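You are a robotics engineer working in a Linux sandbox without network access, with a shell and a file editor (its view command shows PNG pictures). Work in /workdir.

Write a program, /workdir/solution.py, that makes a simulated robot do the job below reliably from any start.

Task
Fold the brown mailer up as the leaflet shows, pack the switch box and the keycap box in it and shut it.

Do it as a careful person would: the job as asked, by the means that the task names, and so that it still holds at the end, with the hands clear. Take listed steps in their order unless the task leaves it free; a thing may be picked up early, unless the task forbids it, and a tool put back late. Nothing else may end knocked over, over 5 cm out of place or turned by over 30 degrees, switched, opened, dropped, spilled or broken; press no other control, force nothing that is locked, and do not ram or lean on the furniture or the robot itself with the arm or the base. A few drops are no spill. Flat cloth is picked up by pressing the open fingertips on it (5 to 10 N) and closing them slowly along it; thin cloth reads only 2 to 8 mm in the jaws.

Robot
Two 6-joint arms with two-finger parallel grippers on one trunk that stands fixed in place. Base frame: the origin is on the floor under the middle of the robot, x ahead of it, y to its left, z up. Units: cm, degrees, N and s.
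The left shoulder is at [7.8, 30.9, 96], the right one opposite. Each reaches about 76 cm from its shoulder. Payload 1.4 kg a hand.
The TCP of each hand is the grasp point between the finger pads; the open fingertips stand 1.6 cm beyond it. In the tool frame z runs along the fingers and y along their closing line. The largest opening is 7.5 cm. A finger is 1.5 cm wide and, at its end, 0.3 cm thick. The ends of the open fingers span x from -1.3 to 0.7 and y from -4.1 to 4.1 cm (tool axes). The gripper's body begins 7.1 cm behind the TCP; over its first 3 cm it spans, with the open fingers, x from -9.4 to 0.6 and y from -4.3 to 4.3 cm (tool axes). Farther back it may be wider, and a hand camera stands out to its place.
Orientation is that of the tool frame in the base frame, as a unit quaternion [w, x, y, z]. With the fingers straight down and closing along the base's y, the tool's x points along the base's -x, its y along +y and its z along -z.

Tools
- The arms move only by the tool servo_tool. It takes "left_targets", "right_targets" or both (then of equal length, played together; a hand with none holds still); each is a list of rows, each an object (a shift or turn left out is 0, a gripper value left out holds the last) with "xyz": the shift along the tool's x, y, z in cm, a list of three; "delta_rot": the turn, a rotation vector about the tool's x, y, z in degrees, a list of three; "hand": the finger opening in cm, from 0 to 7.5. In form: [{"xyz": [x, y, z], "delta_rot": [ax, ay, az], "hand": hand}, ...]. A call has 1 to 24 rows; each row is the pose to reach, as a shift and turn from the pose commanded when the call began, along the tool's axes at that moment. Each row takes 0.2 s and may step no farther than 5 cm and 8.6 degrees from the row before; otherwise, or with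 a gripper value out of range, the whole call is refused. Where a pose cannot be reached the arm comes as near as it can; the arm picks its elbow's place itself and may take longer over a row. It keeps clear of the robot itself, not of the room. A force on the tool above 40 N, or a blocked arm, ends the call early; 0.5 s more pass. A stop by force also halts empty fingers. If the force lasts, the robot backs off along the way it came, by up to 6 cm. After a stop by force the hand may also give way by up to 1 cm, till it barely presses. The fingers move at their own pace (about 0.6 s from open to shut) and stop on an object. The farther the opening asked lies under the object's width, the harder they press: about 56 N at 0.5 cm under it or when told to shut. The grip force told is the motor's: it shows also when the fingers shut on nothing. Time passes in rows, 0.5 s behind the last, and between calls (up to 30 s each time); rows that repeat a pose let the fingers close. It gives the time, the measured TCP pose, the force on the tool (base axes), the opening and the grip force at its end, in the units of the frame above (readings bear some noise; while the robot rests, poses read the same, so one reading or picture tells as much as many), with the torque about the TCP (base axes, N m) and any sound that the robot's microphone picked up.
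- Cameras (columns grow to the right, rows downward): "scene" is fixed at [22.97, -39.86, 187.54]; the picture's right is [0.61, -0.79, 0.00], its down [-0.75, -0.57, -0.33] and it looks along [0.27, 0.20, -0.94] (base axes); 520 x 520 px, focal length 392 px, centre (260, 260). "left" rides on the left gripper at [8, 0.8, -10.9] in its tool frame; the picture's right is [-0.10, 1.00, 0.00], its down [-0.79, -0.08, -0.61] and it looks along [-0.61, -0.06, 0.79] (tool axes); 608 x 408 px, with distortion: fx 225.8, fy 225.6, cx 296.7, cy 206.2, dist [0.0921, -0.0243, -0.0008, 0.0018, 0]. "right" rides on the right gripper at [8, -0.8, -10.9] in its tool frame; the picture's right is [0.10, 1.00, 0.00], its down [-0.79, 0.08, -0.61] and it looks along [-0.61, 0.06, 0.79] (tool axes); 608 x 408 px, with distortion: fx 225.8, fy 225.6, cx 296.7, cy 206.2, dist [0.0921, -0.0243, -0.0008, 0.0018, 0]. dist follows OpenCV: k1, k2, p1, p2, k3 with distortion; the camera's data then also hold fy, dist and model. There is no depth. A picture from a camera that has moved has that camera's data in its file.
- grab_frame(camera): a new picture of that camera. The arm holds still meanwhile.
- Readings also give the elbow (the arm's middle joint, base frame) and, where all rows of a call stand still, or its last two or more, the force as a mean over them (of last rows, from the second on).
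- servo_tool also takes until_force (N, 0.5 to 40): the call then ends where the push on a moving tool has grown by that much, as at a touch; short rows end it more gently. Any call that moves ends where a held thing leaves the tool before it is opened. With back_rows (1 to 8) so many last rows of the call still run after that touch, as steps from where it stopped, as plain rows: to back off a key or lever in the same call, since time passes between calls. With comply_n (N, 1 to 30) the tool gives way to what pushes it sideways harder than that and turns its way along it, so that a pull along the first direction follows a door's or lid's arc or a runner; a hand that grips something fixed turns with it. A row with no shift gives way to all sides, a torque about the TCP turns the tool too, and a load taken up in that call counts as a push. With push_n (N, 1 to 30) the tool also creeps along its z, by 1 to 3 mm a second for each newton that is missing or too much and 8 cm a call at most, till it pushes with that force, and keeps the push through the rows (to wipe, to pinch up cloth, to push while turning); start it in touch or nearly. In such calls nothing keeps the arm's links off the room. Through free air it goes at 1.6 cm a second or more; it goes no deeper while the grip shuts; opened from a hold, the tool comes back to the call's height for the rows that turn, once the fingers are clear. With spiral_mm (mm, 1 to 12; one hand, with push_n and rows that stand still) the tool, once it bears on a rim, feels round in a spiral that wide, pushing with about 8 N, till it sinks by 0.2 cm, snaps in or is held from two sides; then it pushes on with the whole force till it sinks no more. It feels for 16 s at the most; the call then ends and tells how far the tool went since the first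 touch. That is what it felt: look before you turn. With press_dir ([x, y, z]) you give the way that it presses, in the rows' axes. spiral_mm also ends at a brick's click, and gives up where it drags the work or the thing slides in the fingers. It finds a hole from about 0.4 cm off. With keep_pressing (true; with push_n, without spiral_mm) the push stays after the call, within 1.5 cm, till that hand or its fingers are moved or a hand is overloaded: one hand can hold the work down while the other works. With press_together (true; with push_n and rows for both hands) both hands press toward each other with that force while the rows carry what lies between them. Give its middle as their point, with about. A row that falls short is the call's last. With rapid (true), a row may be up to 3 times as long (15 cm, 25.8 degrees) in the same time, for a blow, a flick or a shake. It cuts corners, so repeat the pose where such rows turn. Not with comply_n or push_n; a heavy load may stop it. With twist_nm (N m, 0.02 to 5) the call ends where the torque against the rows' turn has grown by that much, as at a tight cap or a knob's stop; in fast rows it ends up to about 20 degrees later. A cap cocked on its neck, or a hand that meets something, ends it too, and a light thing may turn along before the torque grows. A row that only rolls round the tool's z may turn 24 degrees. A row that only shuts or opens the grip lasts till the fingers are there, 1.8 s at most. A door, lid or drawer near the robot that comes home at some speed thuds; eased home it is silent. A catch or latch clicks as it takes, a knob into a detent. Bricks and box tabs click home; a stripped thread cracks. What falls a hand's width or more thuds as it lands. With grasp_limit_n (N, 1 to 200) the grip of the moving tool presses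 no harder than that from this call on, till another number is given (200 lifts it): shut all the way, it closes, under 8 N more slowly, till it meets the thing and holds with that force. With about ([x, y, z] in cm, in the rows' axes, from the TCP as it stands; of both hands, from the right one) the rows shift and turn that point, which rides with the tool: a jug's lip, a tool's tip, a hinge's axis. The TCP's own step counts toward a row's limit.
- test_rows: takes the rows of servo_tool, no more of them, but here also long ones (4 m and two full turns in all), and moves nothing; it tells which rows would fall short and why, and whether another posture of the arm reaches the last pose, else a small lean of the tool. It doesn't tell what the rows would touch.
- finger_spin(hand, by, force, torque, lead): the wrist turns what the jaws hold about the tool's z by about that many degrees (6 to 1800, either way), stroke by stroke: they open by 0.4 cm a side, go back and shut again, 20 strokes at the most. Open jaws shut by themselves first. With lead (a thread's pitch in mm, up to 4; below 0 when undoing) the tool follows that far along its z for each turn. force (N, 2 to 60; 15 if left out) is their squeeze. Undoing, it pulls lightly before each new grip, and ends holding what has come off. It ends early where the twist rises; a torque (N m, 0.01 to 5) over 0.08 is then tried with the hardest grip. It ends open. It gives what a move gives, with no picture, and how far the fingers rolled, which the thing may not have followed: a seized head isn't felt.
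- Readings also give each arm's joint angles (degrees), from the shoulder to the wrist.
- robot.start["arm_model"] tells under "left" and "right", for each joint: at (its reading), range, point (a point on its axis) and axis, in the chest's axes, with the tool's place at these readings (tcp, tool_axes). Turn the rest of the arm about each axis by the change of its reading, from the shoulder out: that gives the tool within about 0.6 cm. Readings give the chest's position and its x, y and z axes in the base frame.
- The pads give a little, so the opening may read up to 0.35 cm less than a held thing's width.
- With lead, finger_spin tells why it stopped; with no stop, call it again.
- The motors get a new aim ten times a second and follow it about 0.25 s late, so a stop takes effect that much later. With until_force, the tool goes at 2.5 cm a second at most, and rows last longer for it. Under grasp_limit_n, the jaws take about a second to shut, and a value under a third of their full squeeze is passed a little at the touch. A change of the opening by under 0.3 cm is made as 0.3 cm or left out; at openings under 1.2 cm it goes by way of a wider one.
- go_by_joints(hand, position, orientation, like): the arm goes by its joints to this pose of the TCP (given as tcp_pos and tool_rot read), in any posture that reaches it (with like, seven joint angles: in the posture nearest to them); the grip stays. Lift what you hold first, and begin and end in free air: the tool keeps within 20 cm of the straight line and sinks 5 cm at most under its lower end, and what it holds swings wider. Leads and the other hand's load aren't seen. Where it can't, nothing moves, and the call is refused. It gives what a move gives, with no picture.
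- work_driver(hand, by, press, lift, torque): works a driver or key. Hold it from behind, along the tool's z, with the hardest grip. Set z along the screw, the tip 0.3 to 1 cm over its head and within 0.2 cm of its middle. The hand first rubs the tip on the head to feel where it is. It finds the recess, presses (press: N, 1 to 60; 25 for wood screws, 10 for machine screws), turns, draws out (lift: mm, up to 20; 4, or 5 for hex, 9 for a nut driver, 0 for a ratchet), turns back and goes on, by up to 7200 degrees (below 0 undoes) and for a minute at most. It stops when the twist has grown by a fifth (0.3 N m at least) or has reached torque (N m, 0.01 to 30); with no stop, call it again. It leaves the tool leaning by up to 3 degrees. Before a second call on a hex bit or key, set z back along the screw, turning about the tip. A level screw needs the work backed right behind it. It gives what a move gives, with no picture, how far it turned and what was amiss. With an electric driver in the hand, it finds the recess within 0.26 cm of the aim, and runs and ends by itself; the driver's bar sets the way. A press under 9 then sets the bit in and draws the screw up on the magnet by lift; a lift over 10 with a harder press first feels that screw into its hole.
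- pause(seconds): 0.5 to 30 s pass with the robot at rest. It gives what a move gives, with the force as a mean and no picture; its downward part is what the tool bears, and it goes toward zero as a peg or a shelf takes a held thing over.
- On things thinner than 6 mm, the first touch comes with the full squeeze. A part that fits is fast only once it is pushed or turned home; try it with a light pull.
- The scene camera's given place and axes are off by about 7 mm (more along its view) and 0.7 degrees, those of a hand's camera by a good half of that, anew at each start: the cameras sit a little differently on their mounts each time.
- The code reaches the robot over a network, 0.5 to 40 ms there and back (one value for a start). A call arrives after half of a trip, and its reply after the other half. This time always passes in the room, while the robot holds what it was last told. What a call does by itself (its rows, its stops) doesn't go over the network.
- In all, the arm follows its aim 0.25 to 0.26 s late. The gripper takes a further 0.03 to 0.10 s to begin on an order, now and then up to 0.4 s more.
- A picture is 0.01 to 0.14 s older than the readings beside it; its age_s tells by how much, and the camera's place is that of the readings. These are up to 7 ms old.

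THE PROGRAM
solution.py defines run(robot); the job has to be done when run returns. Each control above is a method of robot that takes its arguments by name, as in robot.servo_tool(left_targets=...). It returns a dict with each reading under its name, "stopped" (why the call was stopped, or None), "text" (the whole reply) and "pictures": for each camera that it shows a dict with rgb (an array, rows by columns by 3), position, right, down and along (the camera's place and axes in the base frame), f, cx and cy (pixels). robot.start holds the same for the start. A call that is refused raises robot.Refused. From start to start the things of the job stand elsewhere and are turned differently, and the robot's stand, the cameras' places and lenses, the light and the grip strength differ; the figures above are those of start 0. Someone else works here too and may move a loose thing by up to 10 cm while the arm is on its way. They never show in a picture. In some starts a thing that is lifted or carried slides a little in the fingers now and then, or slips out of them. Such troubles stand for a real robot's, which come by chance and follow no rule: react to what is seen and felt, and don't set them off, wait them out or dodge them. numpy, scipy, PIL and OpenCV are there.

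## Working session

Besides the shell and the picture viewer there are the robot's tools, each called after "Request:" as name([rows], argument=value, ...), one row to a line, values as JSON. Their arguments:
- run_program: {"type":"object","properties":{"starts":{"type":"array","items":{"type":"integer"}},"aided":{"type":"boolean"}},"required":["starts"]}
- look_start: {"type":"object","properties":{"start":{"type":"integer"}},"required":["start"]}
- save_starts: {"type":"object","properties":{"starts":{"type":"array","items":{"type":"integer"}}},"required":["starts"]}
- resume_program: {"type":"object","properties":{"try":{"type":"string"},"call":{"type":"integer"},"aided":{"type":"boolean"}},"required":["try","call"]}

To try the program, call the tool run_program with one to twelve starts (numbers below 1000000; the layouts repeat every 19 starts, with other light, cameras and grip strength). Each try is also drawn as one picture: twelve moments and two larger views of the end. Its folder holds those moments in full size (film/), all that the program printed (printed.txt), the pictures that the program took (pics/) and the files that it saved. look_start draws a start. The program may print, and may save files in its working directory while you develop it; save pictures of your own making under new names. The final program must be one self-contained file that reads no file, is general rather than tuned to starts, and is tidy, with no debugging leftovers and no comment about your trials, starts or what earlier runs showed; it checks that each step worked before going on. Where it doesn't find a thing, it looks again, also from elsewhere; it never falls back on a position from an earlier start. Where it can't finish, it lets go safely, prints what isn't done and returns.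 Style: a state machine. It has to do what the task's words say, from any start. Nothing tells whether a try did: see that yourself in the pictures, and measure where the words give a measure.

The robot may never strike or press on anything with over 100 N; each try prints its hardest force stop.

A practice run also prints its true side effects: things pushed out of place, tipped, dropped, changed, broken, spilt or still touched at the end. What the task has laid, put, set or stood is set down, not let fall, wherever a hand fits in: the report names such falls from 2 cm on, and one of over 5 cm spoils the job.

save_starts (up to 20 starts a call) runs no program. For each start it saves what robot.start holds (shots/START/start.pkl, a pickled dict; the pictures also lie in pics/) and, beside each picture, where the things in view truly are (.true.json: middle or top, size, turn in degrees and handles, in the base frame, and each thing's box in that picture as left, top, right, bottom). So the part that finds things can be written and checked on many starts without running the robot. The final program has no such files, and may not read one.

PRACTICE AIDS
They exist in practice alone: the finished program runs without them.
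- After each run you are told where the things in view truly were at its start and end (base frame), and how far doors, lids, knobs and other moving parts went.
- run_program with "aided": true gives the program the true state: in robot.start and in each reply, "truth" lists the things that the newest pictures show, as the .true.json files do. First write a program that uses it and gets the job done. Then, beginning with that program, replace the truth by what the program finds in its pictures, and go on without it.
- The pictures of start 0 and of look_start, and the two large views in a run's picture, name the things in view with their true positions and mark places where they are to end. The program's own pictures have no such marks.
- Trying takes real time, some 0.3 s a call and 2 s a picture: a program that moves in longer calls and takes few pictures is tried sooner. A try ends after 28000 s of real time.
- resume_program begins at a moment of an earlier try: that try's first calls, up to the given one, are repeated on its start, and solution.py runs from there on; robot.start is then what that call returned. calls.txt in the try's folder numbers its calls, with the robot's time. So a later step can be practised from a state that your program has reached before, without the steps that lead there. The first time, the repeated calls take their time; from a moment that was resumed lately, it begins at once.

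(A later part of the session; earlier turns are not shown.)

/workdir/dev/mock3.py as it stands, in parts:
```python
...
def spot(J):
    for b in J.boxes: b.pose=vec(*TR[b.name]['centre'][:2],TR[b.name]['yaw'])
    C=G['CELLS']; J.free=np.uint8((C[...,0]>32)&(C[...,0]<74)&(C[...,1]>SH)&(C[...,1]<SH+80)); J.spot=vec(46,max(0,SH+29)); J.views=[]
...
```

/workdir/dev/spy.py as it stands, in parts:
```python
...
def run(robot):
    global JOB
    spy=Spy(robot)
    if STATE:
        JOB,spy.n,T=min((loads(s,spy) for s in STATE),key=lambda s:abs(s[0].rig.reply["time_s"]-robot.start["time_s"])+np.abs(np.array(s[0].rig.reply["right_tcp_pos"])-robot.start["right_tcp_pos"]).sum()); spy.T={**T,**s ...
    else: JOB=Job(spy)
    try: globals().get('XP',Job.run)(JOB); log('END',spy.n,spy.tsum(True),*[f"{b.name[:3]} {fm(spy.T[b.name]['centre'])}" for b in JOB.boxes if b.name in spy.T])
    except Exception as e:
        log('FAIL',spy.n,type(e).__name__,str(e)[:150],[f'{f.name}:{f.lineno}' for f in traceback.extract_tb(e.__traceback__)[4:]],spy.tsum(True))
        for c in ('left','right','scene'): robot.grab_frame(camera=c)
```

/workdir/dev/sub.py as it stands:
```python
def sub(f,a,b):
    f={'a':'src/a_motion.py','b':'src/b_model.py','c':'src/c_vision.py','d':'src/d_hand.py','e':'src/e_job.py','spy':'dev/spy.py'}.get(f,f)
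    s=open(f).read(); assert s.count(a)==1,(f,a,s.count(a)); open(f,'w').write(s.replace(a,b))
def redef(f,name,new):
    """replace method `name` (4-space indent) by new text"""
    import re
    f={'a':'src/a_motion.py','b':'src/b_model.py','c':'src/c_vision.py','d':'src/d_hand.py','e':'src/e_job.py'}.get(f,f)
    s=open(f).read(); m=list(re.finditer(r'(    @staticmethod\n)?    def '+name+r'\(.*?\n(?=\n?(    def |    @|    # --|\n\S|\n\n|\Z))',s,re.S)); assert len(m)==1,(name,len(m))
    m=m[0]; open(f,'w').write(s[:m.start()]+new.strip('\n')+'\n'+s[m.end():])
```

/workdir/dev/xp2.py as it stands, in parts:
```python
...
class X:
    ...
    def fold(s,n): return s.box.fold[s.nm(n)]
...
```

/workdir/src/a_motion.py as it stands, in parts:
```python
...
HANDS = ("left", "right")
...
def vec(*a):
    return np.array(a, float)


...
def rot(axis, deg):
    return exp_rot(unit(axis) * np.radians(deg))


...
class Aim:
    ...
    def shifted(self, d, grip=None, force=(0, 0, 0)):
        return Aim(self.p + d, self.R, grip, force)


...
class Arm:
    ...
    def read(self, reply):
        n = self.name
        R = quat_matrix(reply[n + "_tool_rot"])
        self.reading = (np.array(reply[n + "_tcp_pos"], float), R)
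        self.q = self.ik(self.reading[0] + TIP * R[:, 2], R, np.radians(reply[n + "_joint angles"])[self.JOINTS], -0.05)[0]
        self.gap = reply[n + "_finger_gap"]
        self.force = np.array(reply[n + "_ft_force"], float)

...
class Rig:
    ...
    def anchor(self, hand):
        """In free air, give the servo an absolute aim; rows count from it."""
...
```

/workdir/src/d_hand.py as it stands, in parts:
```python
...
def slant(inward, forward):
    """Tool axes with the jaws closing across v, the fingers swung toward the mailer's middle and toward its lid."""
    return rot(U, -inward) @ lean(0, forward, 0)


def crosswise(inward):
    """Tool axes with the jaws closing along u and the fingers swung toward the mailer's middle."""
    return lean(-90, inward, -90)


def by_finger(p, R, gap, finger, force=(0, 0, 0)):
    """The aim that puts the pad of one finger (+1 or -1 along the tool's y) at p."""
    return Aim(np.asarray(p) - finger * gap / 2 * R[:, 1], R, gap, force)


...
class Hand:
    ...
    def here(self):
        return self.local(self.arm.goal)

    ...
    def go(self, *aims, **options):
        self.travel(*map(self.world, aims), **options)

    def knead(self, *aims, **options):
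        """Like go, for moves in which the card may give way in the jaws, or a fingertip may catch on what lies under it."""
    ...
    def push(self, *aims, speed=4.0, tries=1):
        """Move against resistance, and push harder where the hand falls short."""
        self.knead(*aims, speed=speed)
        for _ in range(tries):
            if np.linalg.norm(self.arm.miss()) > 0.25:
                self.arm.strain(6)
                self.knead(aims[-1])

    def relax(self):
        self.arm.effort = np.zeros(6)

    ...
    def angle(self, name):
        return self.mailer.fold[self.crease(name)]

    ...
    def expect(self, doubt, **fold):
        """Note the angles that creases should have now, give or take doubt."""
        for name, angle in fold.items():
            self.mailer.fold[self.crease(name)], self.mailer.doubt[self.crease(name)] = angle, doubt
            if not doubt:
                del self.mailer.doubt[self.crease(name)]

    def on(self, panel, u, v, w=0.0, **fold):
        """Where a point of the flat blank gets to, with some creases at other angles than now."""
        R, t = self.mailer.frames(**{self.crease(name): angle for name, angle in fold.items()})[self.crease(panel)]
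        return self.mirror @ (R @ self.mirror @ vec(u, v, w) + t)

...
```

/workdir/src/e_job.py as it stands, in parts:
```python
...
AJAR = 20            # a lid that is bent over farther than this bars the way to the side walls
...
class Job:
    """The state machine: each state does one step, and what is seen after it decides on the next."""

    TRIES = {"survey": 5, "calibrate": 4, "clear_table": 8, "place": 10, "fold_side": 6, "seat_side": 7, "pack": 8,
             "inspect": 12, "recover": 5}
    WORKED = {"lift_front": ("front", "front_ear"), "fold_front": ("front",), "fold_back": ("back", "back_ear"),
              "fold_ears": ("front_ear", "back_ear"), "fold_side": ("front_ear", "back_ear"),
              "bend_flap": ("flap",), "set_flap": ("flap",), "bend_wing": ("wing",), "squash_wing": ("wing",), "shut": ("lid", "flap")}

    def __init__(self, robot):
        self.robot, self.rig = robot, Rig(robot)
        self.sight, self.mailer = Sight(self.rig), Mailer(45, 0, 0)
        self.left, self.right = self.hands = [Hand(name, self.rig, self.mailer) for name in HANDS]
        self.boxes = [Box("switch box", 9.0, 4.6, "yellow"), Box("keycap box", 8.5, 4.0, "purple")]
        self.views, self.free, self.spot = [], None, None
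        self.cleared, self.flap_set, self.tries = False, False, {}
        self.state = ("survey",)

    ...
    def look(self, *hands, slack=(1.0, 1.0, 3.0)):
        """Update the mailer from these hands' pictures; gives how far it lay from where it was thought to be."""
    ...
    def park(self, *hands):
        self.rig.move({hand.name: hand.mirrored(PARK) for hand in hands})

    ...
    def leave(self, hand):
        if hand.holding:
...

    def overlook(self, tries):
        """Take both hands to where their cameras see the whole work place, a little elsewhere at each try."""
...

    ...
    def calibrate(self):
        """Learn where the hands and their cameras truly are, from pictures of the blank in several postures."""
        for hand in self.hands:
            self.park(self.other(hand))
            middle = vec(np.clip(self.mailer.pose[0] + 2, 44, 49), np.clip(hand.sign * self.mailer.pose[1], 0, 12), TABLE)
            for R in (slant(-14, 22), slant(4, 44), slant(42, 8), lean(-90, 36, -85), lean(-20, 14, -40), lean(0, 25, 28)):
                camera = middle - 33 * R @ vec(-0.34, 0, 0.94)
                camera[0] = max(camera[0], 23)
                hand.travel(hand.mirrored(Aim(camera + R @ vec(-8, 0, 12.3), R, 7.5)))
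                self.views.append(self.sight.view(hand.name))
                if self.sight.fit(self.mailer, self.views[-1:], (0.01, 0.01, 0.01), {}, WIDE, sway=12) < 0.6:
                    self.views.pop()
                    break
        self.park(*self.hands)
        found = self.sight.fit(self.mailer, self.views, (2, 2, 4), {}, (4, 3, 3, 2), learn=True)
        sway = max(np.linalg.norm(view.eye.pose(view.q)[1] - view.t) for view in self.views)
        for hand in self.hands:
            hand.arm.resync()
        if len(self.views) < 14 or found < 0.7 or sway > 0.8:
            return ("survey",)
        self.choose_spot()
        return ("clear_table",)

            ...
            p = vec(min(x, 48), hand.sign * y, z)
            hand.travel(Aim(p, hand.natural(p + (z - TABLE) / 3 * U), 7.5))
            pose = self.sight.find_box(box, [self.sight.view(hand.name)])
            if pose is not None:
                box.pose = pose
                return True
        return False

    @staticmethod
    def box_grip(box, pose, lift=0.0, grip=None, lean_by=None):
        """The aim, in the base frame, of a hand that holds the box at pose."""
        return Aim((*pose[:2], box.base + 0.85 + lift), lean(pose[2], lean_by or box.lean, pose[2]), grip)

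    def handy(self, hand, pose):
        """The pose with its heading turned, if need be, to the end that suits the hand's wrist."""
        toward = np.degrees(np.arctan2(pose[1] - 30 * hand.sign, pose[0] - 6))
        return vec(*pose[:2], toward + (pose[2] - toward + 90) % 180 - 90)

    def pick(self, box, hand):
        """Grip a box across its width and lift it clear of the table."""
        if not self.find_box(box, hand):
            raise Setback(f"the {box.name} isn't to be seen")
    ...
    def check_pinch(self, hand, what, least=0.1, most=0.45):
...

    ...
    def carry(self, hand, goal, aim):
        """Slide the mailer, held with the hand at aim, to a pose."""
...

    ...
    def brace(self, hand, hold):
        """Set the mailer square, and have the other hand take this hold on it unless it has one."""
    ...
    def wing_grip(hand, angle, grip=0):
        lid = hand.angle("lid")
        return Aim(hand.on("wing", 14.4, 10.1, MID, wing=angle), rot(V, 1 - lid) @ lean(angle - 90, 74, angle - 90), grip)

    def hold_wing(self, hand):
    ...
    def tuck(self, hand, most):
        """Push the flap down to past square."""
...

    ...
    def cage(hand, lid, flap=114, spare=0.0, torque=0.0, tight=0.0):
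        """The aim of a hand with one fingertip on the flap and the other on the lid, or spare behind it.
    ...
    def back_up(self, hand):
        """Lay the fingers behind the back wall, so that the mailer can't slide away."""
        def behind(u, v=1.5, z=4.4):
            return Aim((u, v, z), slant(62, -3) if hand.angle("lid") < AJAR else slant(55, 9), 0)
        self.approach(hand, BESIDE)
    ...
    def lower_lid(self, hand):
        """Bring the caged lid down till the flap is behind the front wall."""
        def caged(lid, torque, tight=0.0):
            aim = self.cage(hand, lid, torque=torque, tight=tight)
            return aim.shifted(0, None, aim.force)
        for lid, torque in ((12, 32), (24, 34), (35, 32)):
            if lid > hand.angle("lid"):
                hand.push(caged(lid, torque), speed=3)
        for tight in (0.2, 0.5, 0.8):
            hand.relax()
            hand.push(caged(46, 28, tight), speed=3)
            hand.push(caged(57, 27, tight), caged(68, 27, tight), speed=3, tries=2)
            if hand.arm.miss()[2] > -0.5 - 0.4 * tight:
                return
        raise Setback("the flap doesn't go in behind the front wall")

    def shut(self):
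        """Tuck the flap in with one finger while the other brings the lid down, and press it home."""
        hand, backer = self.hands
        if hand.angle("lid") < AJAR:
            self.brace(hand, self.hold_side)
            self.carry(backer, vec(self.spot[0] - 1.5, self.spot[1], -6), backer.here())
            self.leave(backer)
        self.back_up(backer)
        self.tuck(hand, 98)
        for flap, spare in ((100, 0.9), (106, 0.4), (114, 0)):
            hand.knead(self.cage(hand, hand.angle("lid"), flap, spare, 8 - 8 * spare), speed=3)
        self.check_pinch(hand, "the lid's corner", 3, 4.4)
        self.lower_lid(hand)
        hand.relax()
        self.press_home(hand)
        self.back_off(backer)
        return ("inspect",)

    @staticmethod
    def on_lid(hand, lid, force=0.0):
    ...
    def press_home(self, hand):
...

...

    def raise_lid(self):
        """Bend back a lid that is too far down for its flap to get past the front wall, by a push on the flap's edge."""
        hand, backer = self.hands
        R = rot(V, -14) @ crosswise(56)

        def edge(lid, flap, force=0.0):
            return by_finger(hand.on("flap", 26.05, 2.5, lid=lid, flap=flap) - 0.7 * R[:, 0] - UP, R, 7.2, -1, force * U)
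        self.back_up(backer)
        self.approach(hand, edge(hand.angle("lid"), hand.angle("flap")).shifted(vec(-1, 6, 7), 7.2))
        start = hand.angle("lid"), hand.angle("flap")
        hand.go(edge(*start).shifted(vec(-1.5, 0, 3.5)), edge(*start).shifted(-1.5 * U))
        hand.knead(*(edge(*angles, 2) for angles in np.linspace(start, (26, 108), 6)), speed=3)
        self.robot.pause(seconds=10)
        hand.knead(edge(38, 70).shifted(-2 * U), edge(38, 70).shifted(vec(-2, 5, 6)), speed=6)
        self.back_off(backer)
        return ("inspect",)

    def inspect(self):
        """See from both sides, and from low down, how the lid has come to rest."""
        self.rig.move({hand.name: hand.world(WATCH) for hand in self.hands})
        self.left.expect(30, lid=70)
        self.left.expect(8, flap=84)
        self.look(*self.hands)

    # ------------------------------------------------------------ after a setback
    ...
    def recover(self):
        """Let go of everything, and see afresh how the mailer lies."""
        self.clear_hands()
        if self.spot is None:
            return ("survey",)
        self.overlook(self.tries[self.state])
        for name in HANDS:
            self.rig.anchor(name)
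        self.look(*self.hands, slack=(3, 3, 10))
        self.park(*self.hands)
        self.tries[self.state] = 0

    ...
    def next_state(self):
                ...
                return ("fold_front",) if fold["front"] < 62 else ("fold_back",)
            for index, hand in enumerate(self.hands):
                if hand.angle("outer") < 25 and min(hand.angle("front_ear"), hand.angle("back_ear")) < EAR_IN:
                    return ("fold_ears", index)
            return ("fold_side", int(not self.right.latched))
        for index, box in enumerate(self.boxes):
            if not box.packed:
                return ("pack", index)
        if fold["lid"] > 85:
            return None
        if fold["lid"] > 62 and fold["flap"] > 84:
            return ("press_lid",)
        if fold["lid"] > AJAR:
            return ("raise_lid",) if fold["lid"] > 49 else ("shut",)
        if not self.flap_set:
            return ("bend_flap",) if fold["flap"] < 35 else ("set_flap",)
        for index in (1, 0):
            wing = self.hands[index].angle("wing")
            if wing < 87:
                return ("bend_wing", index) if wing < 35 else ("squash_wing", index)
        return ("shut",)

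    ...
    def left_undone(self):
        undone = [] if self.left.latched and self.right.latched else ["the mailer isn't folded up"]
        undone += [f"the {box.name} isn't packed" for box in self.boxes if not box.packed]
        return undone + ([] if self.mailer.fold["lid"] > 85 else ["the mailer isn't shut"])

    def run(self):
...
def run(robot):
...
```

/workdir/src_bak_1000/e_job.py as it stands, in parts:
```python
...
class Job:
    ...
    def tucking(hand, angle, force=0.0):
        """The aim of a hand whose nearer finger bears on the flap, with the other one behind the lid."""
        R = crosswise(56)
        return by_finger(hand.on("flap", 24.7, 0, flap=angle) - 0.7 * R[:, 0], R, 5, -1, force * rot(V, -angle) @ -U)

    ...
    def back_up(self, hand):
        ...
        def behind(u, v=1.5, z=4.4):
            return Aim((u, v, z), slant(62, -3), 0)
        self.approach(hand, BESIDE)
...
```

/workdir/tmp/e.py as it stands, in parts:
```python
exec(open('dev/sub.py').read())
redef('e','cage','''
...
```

```bash
cd /workdir && cp src/e_job.py dev/e_job_raise_lid.py && cat > tmp/ed.py <<'E'
exec(open('dev/sub.py').read())
sub('e','''        lid = hand.angle("lid")
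        R = rot(V, -lid / 2) @ crosswise(56)
        return by_finger(hand.on("flap", 24.7 + lid / 80, 0, flap=angle) - 0.7 * R[:, 0], R, 5 + lid / 60, -1, force * rot(V, -lid - angle) @ -U)''',
'''        R = crosswise(56)
        return by_finger(hand.on("flap", 24.7, 0, flap=angle) - 0.7 * R[:, 0], R, 5, -1, force * rot(V, -angle) @ -U)''')
s=open('src/e_job.py').read()
a=s.index("    def raise_lid(self"); b=s.index("    def inspect(self):")
open('src/e_job.py','w').write(s[:a]+s[b:])
sub('e','''slant(62, -3) if hand.angle("lid") < AJAR else slant(55, 9), 0)''','slant(62, -3), 0)')
sub('e','''
    @staticmethod
    def back_off(hand):
        hand.go(hand.here().shifted(2 * U), hand.here().shifted(vec(2, 14, 6)))
        hand.holding = False
''','')
sub('e','''            if lid > hand.angle("lid"):
                hand.push(caged(lid, torque), speed=3)''','''            hand.push(caged(lid, torque), speed=3)''')
redef('e','shut','''    def shut(self):
        """Tuck the flap in with one finger while the other brings the lid down, and press it home."""
        hand, backer = self.hands
        self.brace(hand, self.hold_side)
        self.carry(backer, vec(self.spot[0] - 1.5, self.spot[1], -6), backer.here())
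        self.leave(backer)
        self.back_up(backer)
        self.tuck(hand, 98)
        for flap, spare in ((100, 0.9), (106, 0.4), (114, 0)):
            hand.knead(self.cage(hand, 0, flap, spare, 8 - 8 * spare), speed=3)
        self.check_pinch(hand, "the lid's corner", 3, 4.4)
        self.lid_bent = True
        self.lower_lid(hand)
        hand.relax()
        self.press_home(hand)
        backer.go(backer.here().shifted(2 * U), backer.here().shifted(vec(2, 14, 6)))
        backer.holding = False
        return ("inspect",)
''')
sub('e','''        if fold["lid"] > 62 and fold["flap"] > 84:
            return ("press_lid",)
        if fold["lid"] > AJAR:
            return ("raise_lid",) if fold["lid"] > 49 else ("shut",)''','''        if fold["lid"] > AJAR:
            return ("press_lid",) if fold["lid"] > 62 and fold["flap"] > 84 else None''')
sub('e','''self.cleared, self.flap_set, self.tries = False, False, {}''','''self.cleared, self.flap_set, self.lid_bent, self.tries = False, False, False, {}''')
sub('e','''        if self.spot is None:
            return ("survey",)
        self.overlook(self.tries[self.state])
        for name in HANDS:
            self.rig.anchor(name)
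''','''        if self.spot is None:
            return ("survey",)
        self.overlook(self.tries[self.state])
        for name in HANDS:
            self.rig.anchor(name)
        if self.lid_bent:
            self.doubt_lid()
''')
sub('e','''        self.park(*self.hands)
        self.tries[self.state] = 0
''','''        self.park(*self.hands)
        self.tries[self.state] = 0
        return ("inspect",) if self.lid_bent else None
''')
sub('e','''    def inspect(self):''','''    def doubt_lid(self):
        self.left.expect(30, lid=70)
        self.left.expect(8, flap=84)

    def inspect(self):''')
sub('e','''        self.left.expect(30, lid=70)
        self.left.expect(8, flap=84)
        self.look(*self.hands)
''','''        self.doubt_lid()
        self.look(*self.hands)
        self.is_shut = self.mailer.fold["lid"] > 85
''')
sub('e','''self.cleared, self.flap_set, self.lid_bent, self.tries = False, False, False, {}''','''self.cleared = self.flap_set = self.lid_bent = self.is_shut = False
        self.tries = {}''')
sub('e','''        if fold["lid"] > 85:
            return None''','''        if self.is_shut:
            return None''')
sub('e','''([] if self.mailer.fold["lid"] > 85 else''','''([] if self.is_shut else''')
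sub('e','''"shut": ("lid", "flap")}''','''"shut": ("flap",)}''')
sub('spy',"""JOB.__dict__.setdefault('flap_set',""","""JOB.__dict__.setdefault('is_shut',False); JOB.__dict__.setdefault('lid_bent',JOB.mailer.fold['lid']>20); JOB.__dict__.setdefault('flap_set',""")
E
python3 tmp/ed.py && dev/mk 1 "" && timeout 500 python3 dev/mock3.py 7 2>&1 | tail -5; cat > dev/xi.py <<'E'

def XP(J):
    J.state=("inspect",); J.tries={}
    J.run()
E
dev/mk 0 "" runs/120_start102/st498.st dev/xi.py; ls runs/120_start102/*.st
```

```text
== squash_wing 0 call 318 t0 
== shut call 331 t0  |let_go:974 r:trunk=-0.9 |back_up:1716 rB:L=0.3 rB:w-=0.3 |lower_lid:1725 lB:T=0.3 |lower_lid:1729 lB:w+=0.8 |press_home:1761 lB:w+=0.2
== inspect call 358 t0  | SAY 364 Not done: the mailer isn't shut
END 364 

runs/120_start102/st457.st
runs/120_start102/st498.st
runs/120_start102/st501.st
runs/120_start102/st531.st
runs/120_start102/st539.st
runs/120_start102/st545.st
runs/120_start102/st551.st
runs/120_start102/st557.st
```

Request:
resume_program(try="120_start102", call=498, aided=true)

```text
start 102: the program ran to its end; ended at 858 s after 21 calls; force stops 0; side effects: none; picture: runs/129_start102/film.png
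truly, at the start (base frame, cm): brown mailer middle [44.6, 8.9, 74.1], turned -106.0 degrees; switch box middle [38.7, 35.4, 74.8], turned 1.0 degrees; brown mailer inside top [45.0, 8.8, 74.3], turned -106.0 degrees; keycap box middle [37.2, -21.1, 74.8], turned 3.0 degrees; brown mailer left front ear middle [39.8, 21.4, 74.1], turned to -0.0 degrees (shut 90.0, open 0.0); brown mailer right front ear middle [34.1, 0.7, 74.1], turned to -0.0 degrees (shut 90.0, open 0.0); brown mailer right inner wall middle [39.7, -8.6, 74.1], turned to -0.0 degrees (shut 90.0, open 0.0); brown mailer left inner wall middle [49.4, 26.4, 74.1], turned to -0.0 degrees (shut 90.0, open 0.0); brown mailer right wall top middle [40.6, -5.5, 74.1], turned to -0.0 degrees (shut 90.0, open 0.0); brown mailer left wall top middle [48.6, 23.4, 74.1], turned to -0.0 degrees (shut 90.0, open 0.0); brown mailer left outer wall middle [47.7, 20.2, 74.1], turned to -0.0 degrees (shut 90.0, open 0.0); brown mailer right outer wall middle [41.4, -2.4, 74.1], turned to -0.0 degrees (shut 90.0, open 0.0); brown mailer front wall middle [36.9, 11.1, 74.1], turned to 0.0 degrees (shut 90.0, open 0.0); brown mailer left back ear middle [55.1, 17.1, 74.1], turned to 0.0 degrees (shut 90.0, open 0.0); brown mailer right back ear middle [49.3, -3.5, 74.1], turned to 0.0 degrees (shut 90.0, open 0.0); screen spray middle [39.0, 55.6, 79.5], turned -90.0 degrees
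truly, at the end (base frame, cm): folded teal t-shirt middle [51.4, -42.6, 76.9], turned -89.0 degrees; screen spray middle [39.0, 55.6, 79.5], turned -90.0 degrees; folded black t-shirt middle [53.1, -42.1, 74.9], turned -91.0 degrees; brown mailer left wall top middle [43.6, 9.7, 80.0], turned to 87.6 degrees (shut 90.0, open 0.0); brown mailer left outer wall middle [43.6, 10.0, 77.1], turned to 89.5 degrees (shut 90.0, open 0.0); brown mailer left inner wall middle [43.5, 9.3, 77.2], turned to 91.7 degrees (shut 90.0, open 0.0); brown mailer left lid wing middle [43.5, 8.4, 77.6], turned to 100.5 degrees (shut 90.0, open 0.0); brown mailer right wall top middle [41.2, -7.2, 80.0], turned to 84.5 degrees (shut 90.0, open 0.0); putty pot middle [47.5, 58.3, 76.9], turned -90.0 degrees; air blower middle [38.5, 62.3, 79.8], turned -90.0 degrees; brown mailer right outer wall middle [41.1, -7.5, 77.1], turned to 89.5 degrees (shut 90.0, open 0.0); brown mailer right inner wall middle [41.2, -6.8, 77.2], turned to 94.7 degrees (shut 90.0, open 0.0); brown mailer front wall middle [37.2, 1.9, 77.0], turned to 89.3 degrees (shut 90.0, open 0.0); brown mailer lid middle [42.4, 1.2, 79.7], turned to 91.5 degrees (shut 90.0, open 0.0); brown mailer tuck flap middle [37.5, 1.9, 76.9], turned to 88.1 degrees (shut 90.0, open 0.0); red lens brush middle [38.0, 68.8, 78.8], turned -90.0 degrees
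truly, parts that move: brown mailer left front ear turns from 90 (shut) to 0 (open) degrees: -0 at the start, -0 to -0 on the way, -0 at the end; brown mailer right front ear turns from 90 (shut) to 0 (open) degrees: -0 at the start, -0 to 89.5 on the way, 89.4 at the end; brown mailer right inner wall turns from 90 (shut) to 0 (open) degrees: -0 at the start, -0 to 94.8 on the way, 94.7 at the end; brown mailer left inner wall turns from 90 (shut) to 0 (open) degrees: -0 at the start, -0 to 91.7 on the way, 91.7 at the end; brown mailer right wall top turns from 90 (shut) to 0 (open) degrees: -0 at the start, -0 to 85.7 on the way, 84.5 at the end; brown mailer left wall top turns from 90 (shut) to 0 (open) degrees: -0 at the start, -0 to 87.8 on the way, 87.6 at the end; brown mailer left outer wall turns from 90 (shut) to 0 (open) degrees: -0 at the start, -0 to 89.5 on the way, 89.5 at the end; brown mailer right outer wall turns from 90 (shut) to 0 (open) degrees: -0 at the start, -0 to 90 on the way, 89.5 at the end
Done: the mailer is folded, packed and shut.
```

```bash
cd /workdir && r=$(ls -d runs/129_*); grep -v "^  look" $r/log.txt | cut -c1-130 | head -22; cat $r/trace.txt | grep -v "look\|appro\|park" | cut -c1-110
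```

```text
== inspect call 498 t825 M42.4,1.2,-8 B=91 T=104 F=89 fe-=89 i+=92 i-=95 L=68 o+=90 o-=90 t+=88 t-=84 w+=100 w-=100
  lid 501 L71/68 T104/104
== press_lid call 501 t828 M42.4,1.2,-8 B=91 T=104 F=89 i+=92 i-=95 L=68 o+=90 o-=90 w+=100 w-=100
  lid 505 L70/68 T104/104
== inspect call 511 t846 M42.4,1.2,-8 B=91 T=88 F=89 i+=92 L=92 o+=90 o-=90 w+=100 w-=100
  lid 514 L89/92 T87/0
  SAY 519 Done: the mailer is folded, packed and shut.
END 519 M42.4,1.2,-8 F=89 i+=92 i-=95 o+=90 o-=90 w+=100 swi 42.5,0.9,75.1 key 42.3,1.0,76.8
499 inspect:1780   l(-7.1,17.0,15.9) e(-0.1,-0.0,-0.1) g7.42 r(-6.9,17.1,16.0) e(0.1,0.1,-0.0) g7.49 M42.4,1.2
506 press_lid:1770   l(-3.3,-0.5,11.3) e(-0.1,-0.1,-0.1) g4.61 M42.4,1.2,-8
507 press_home:1761   l(-4.7,0.1,7.3) e(-1.3,0.5,-1.3) g4.61 M42.4,1.2,-8 T=94 L=86
508 press_home:1761   l(-4.4,0.1,6.9) e(-0.8,0.5,-1.1) g4.61 M42.4,1.2,-8 T=88 L=92
509 press_home:1761   l(-3.2,-0.2,6.8) e(0.4,0.2,-0.1) g4.58 M42.4,1.2,-8
510 press_home:1762 paus  M42.4,1.2,-8
511 press_home:1763   l(-3.6,2.6,13.0) e(0.0,0.0,0.1) g4.61 M42.4,1.2,-8
512 inspect:1780   l(-7.0,16.9,16.0) e(-0.0,-0.1,0.0) g7.49 r(-7.0,17.1,15.9) e(-0.0,0.1,-0.1) g7.49 M42.4,1.2
515 let_go:974   l(-9.7,23.3,22.7) e(-0.0,0.1,-0.3) g7.49 M42.4,1.2,-8
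516 withdraw:1803   l(-9.7,23.3,22.7) e(-0.1,0.1,-0.2) g7.49 M42.4,1.2,-8
517 let_go:974   r(-9.3,24.3,22.9) e(-0.1,-0.1,-0.0) g7.49 M42.4,1.2,-8
518 withdraw:1803   r(-9.2,24.4,23.0) e(-0.0,-0.1,0.1) g7.49 M42.4,1.2,-8
```

```bash
cd /workdir && dev/mk 0 ""
```

```text
(no output)
```

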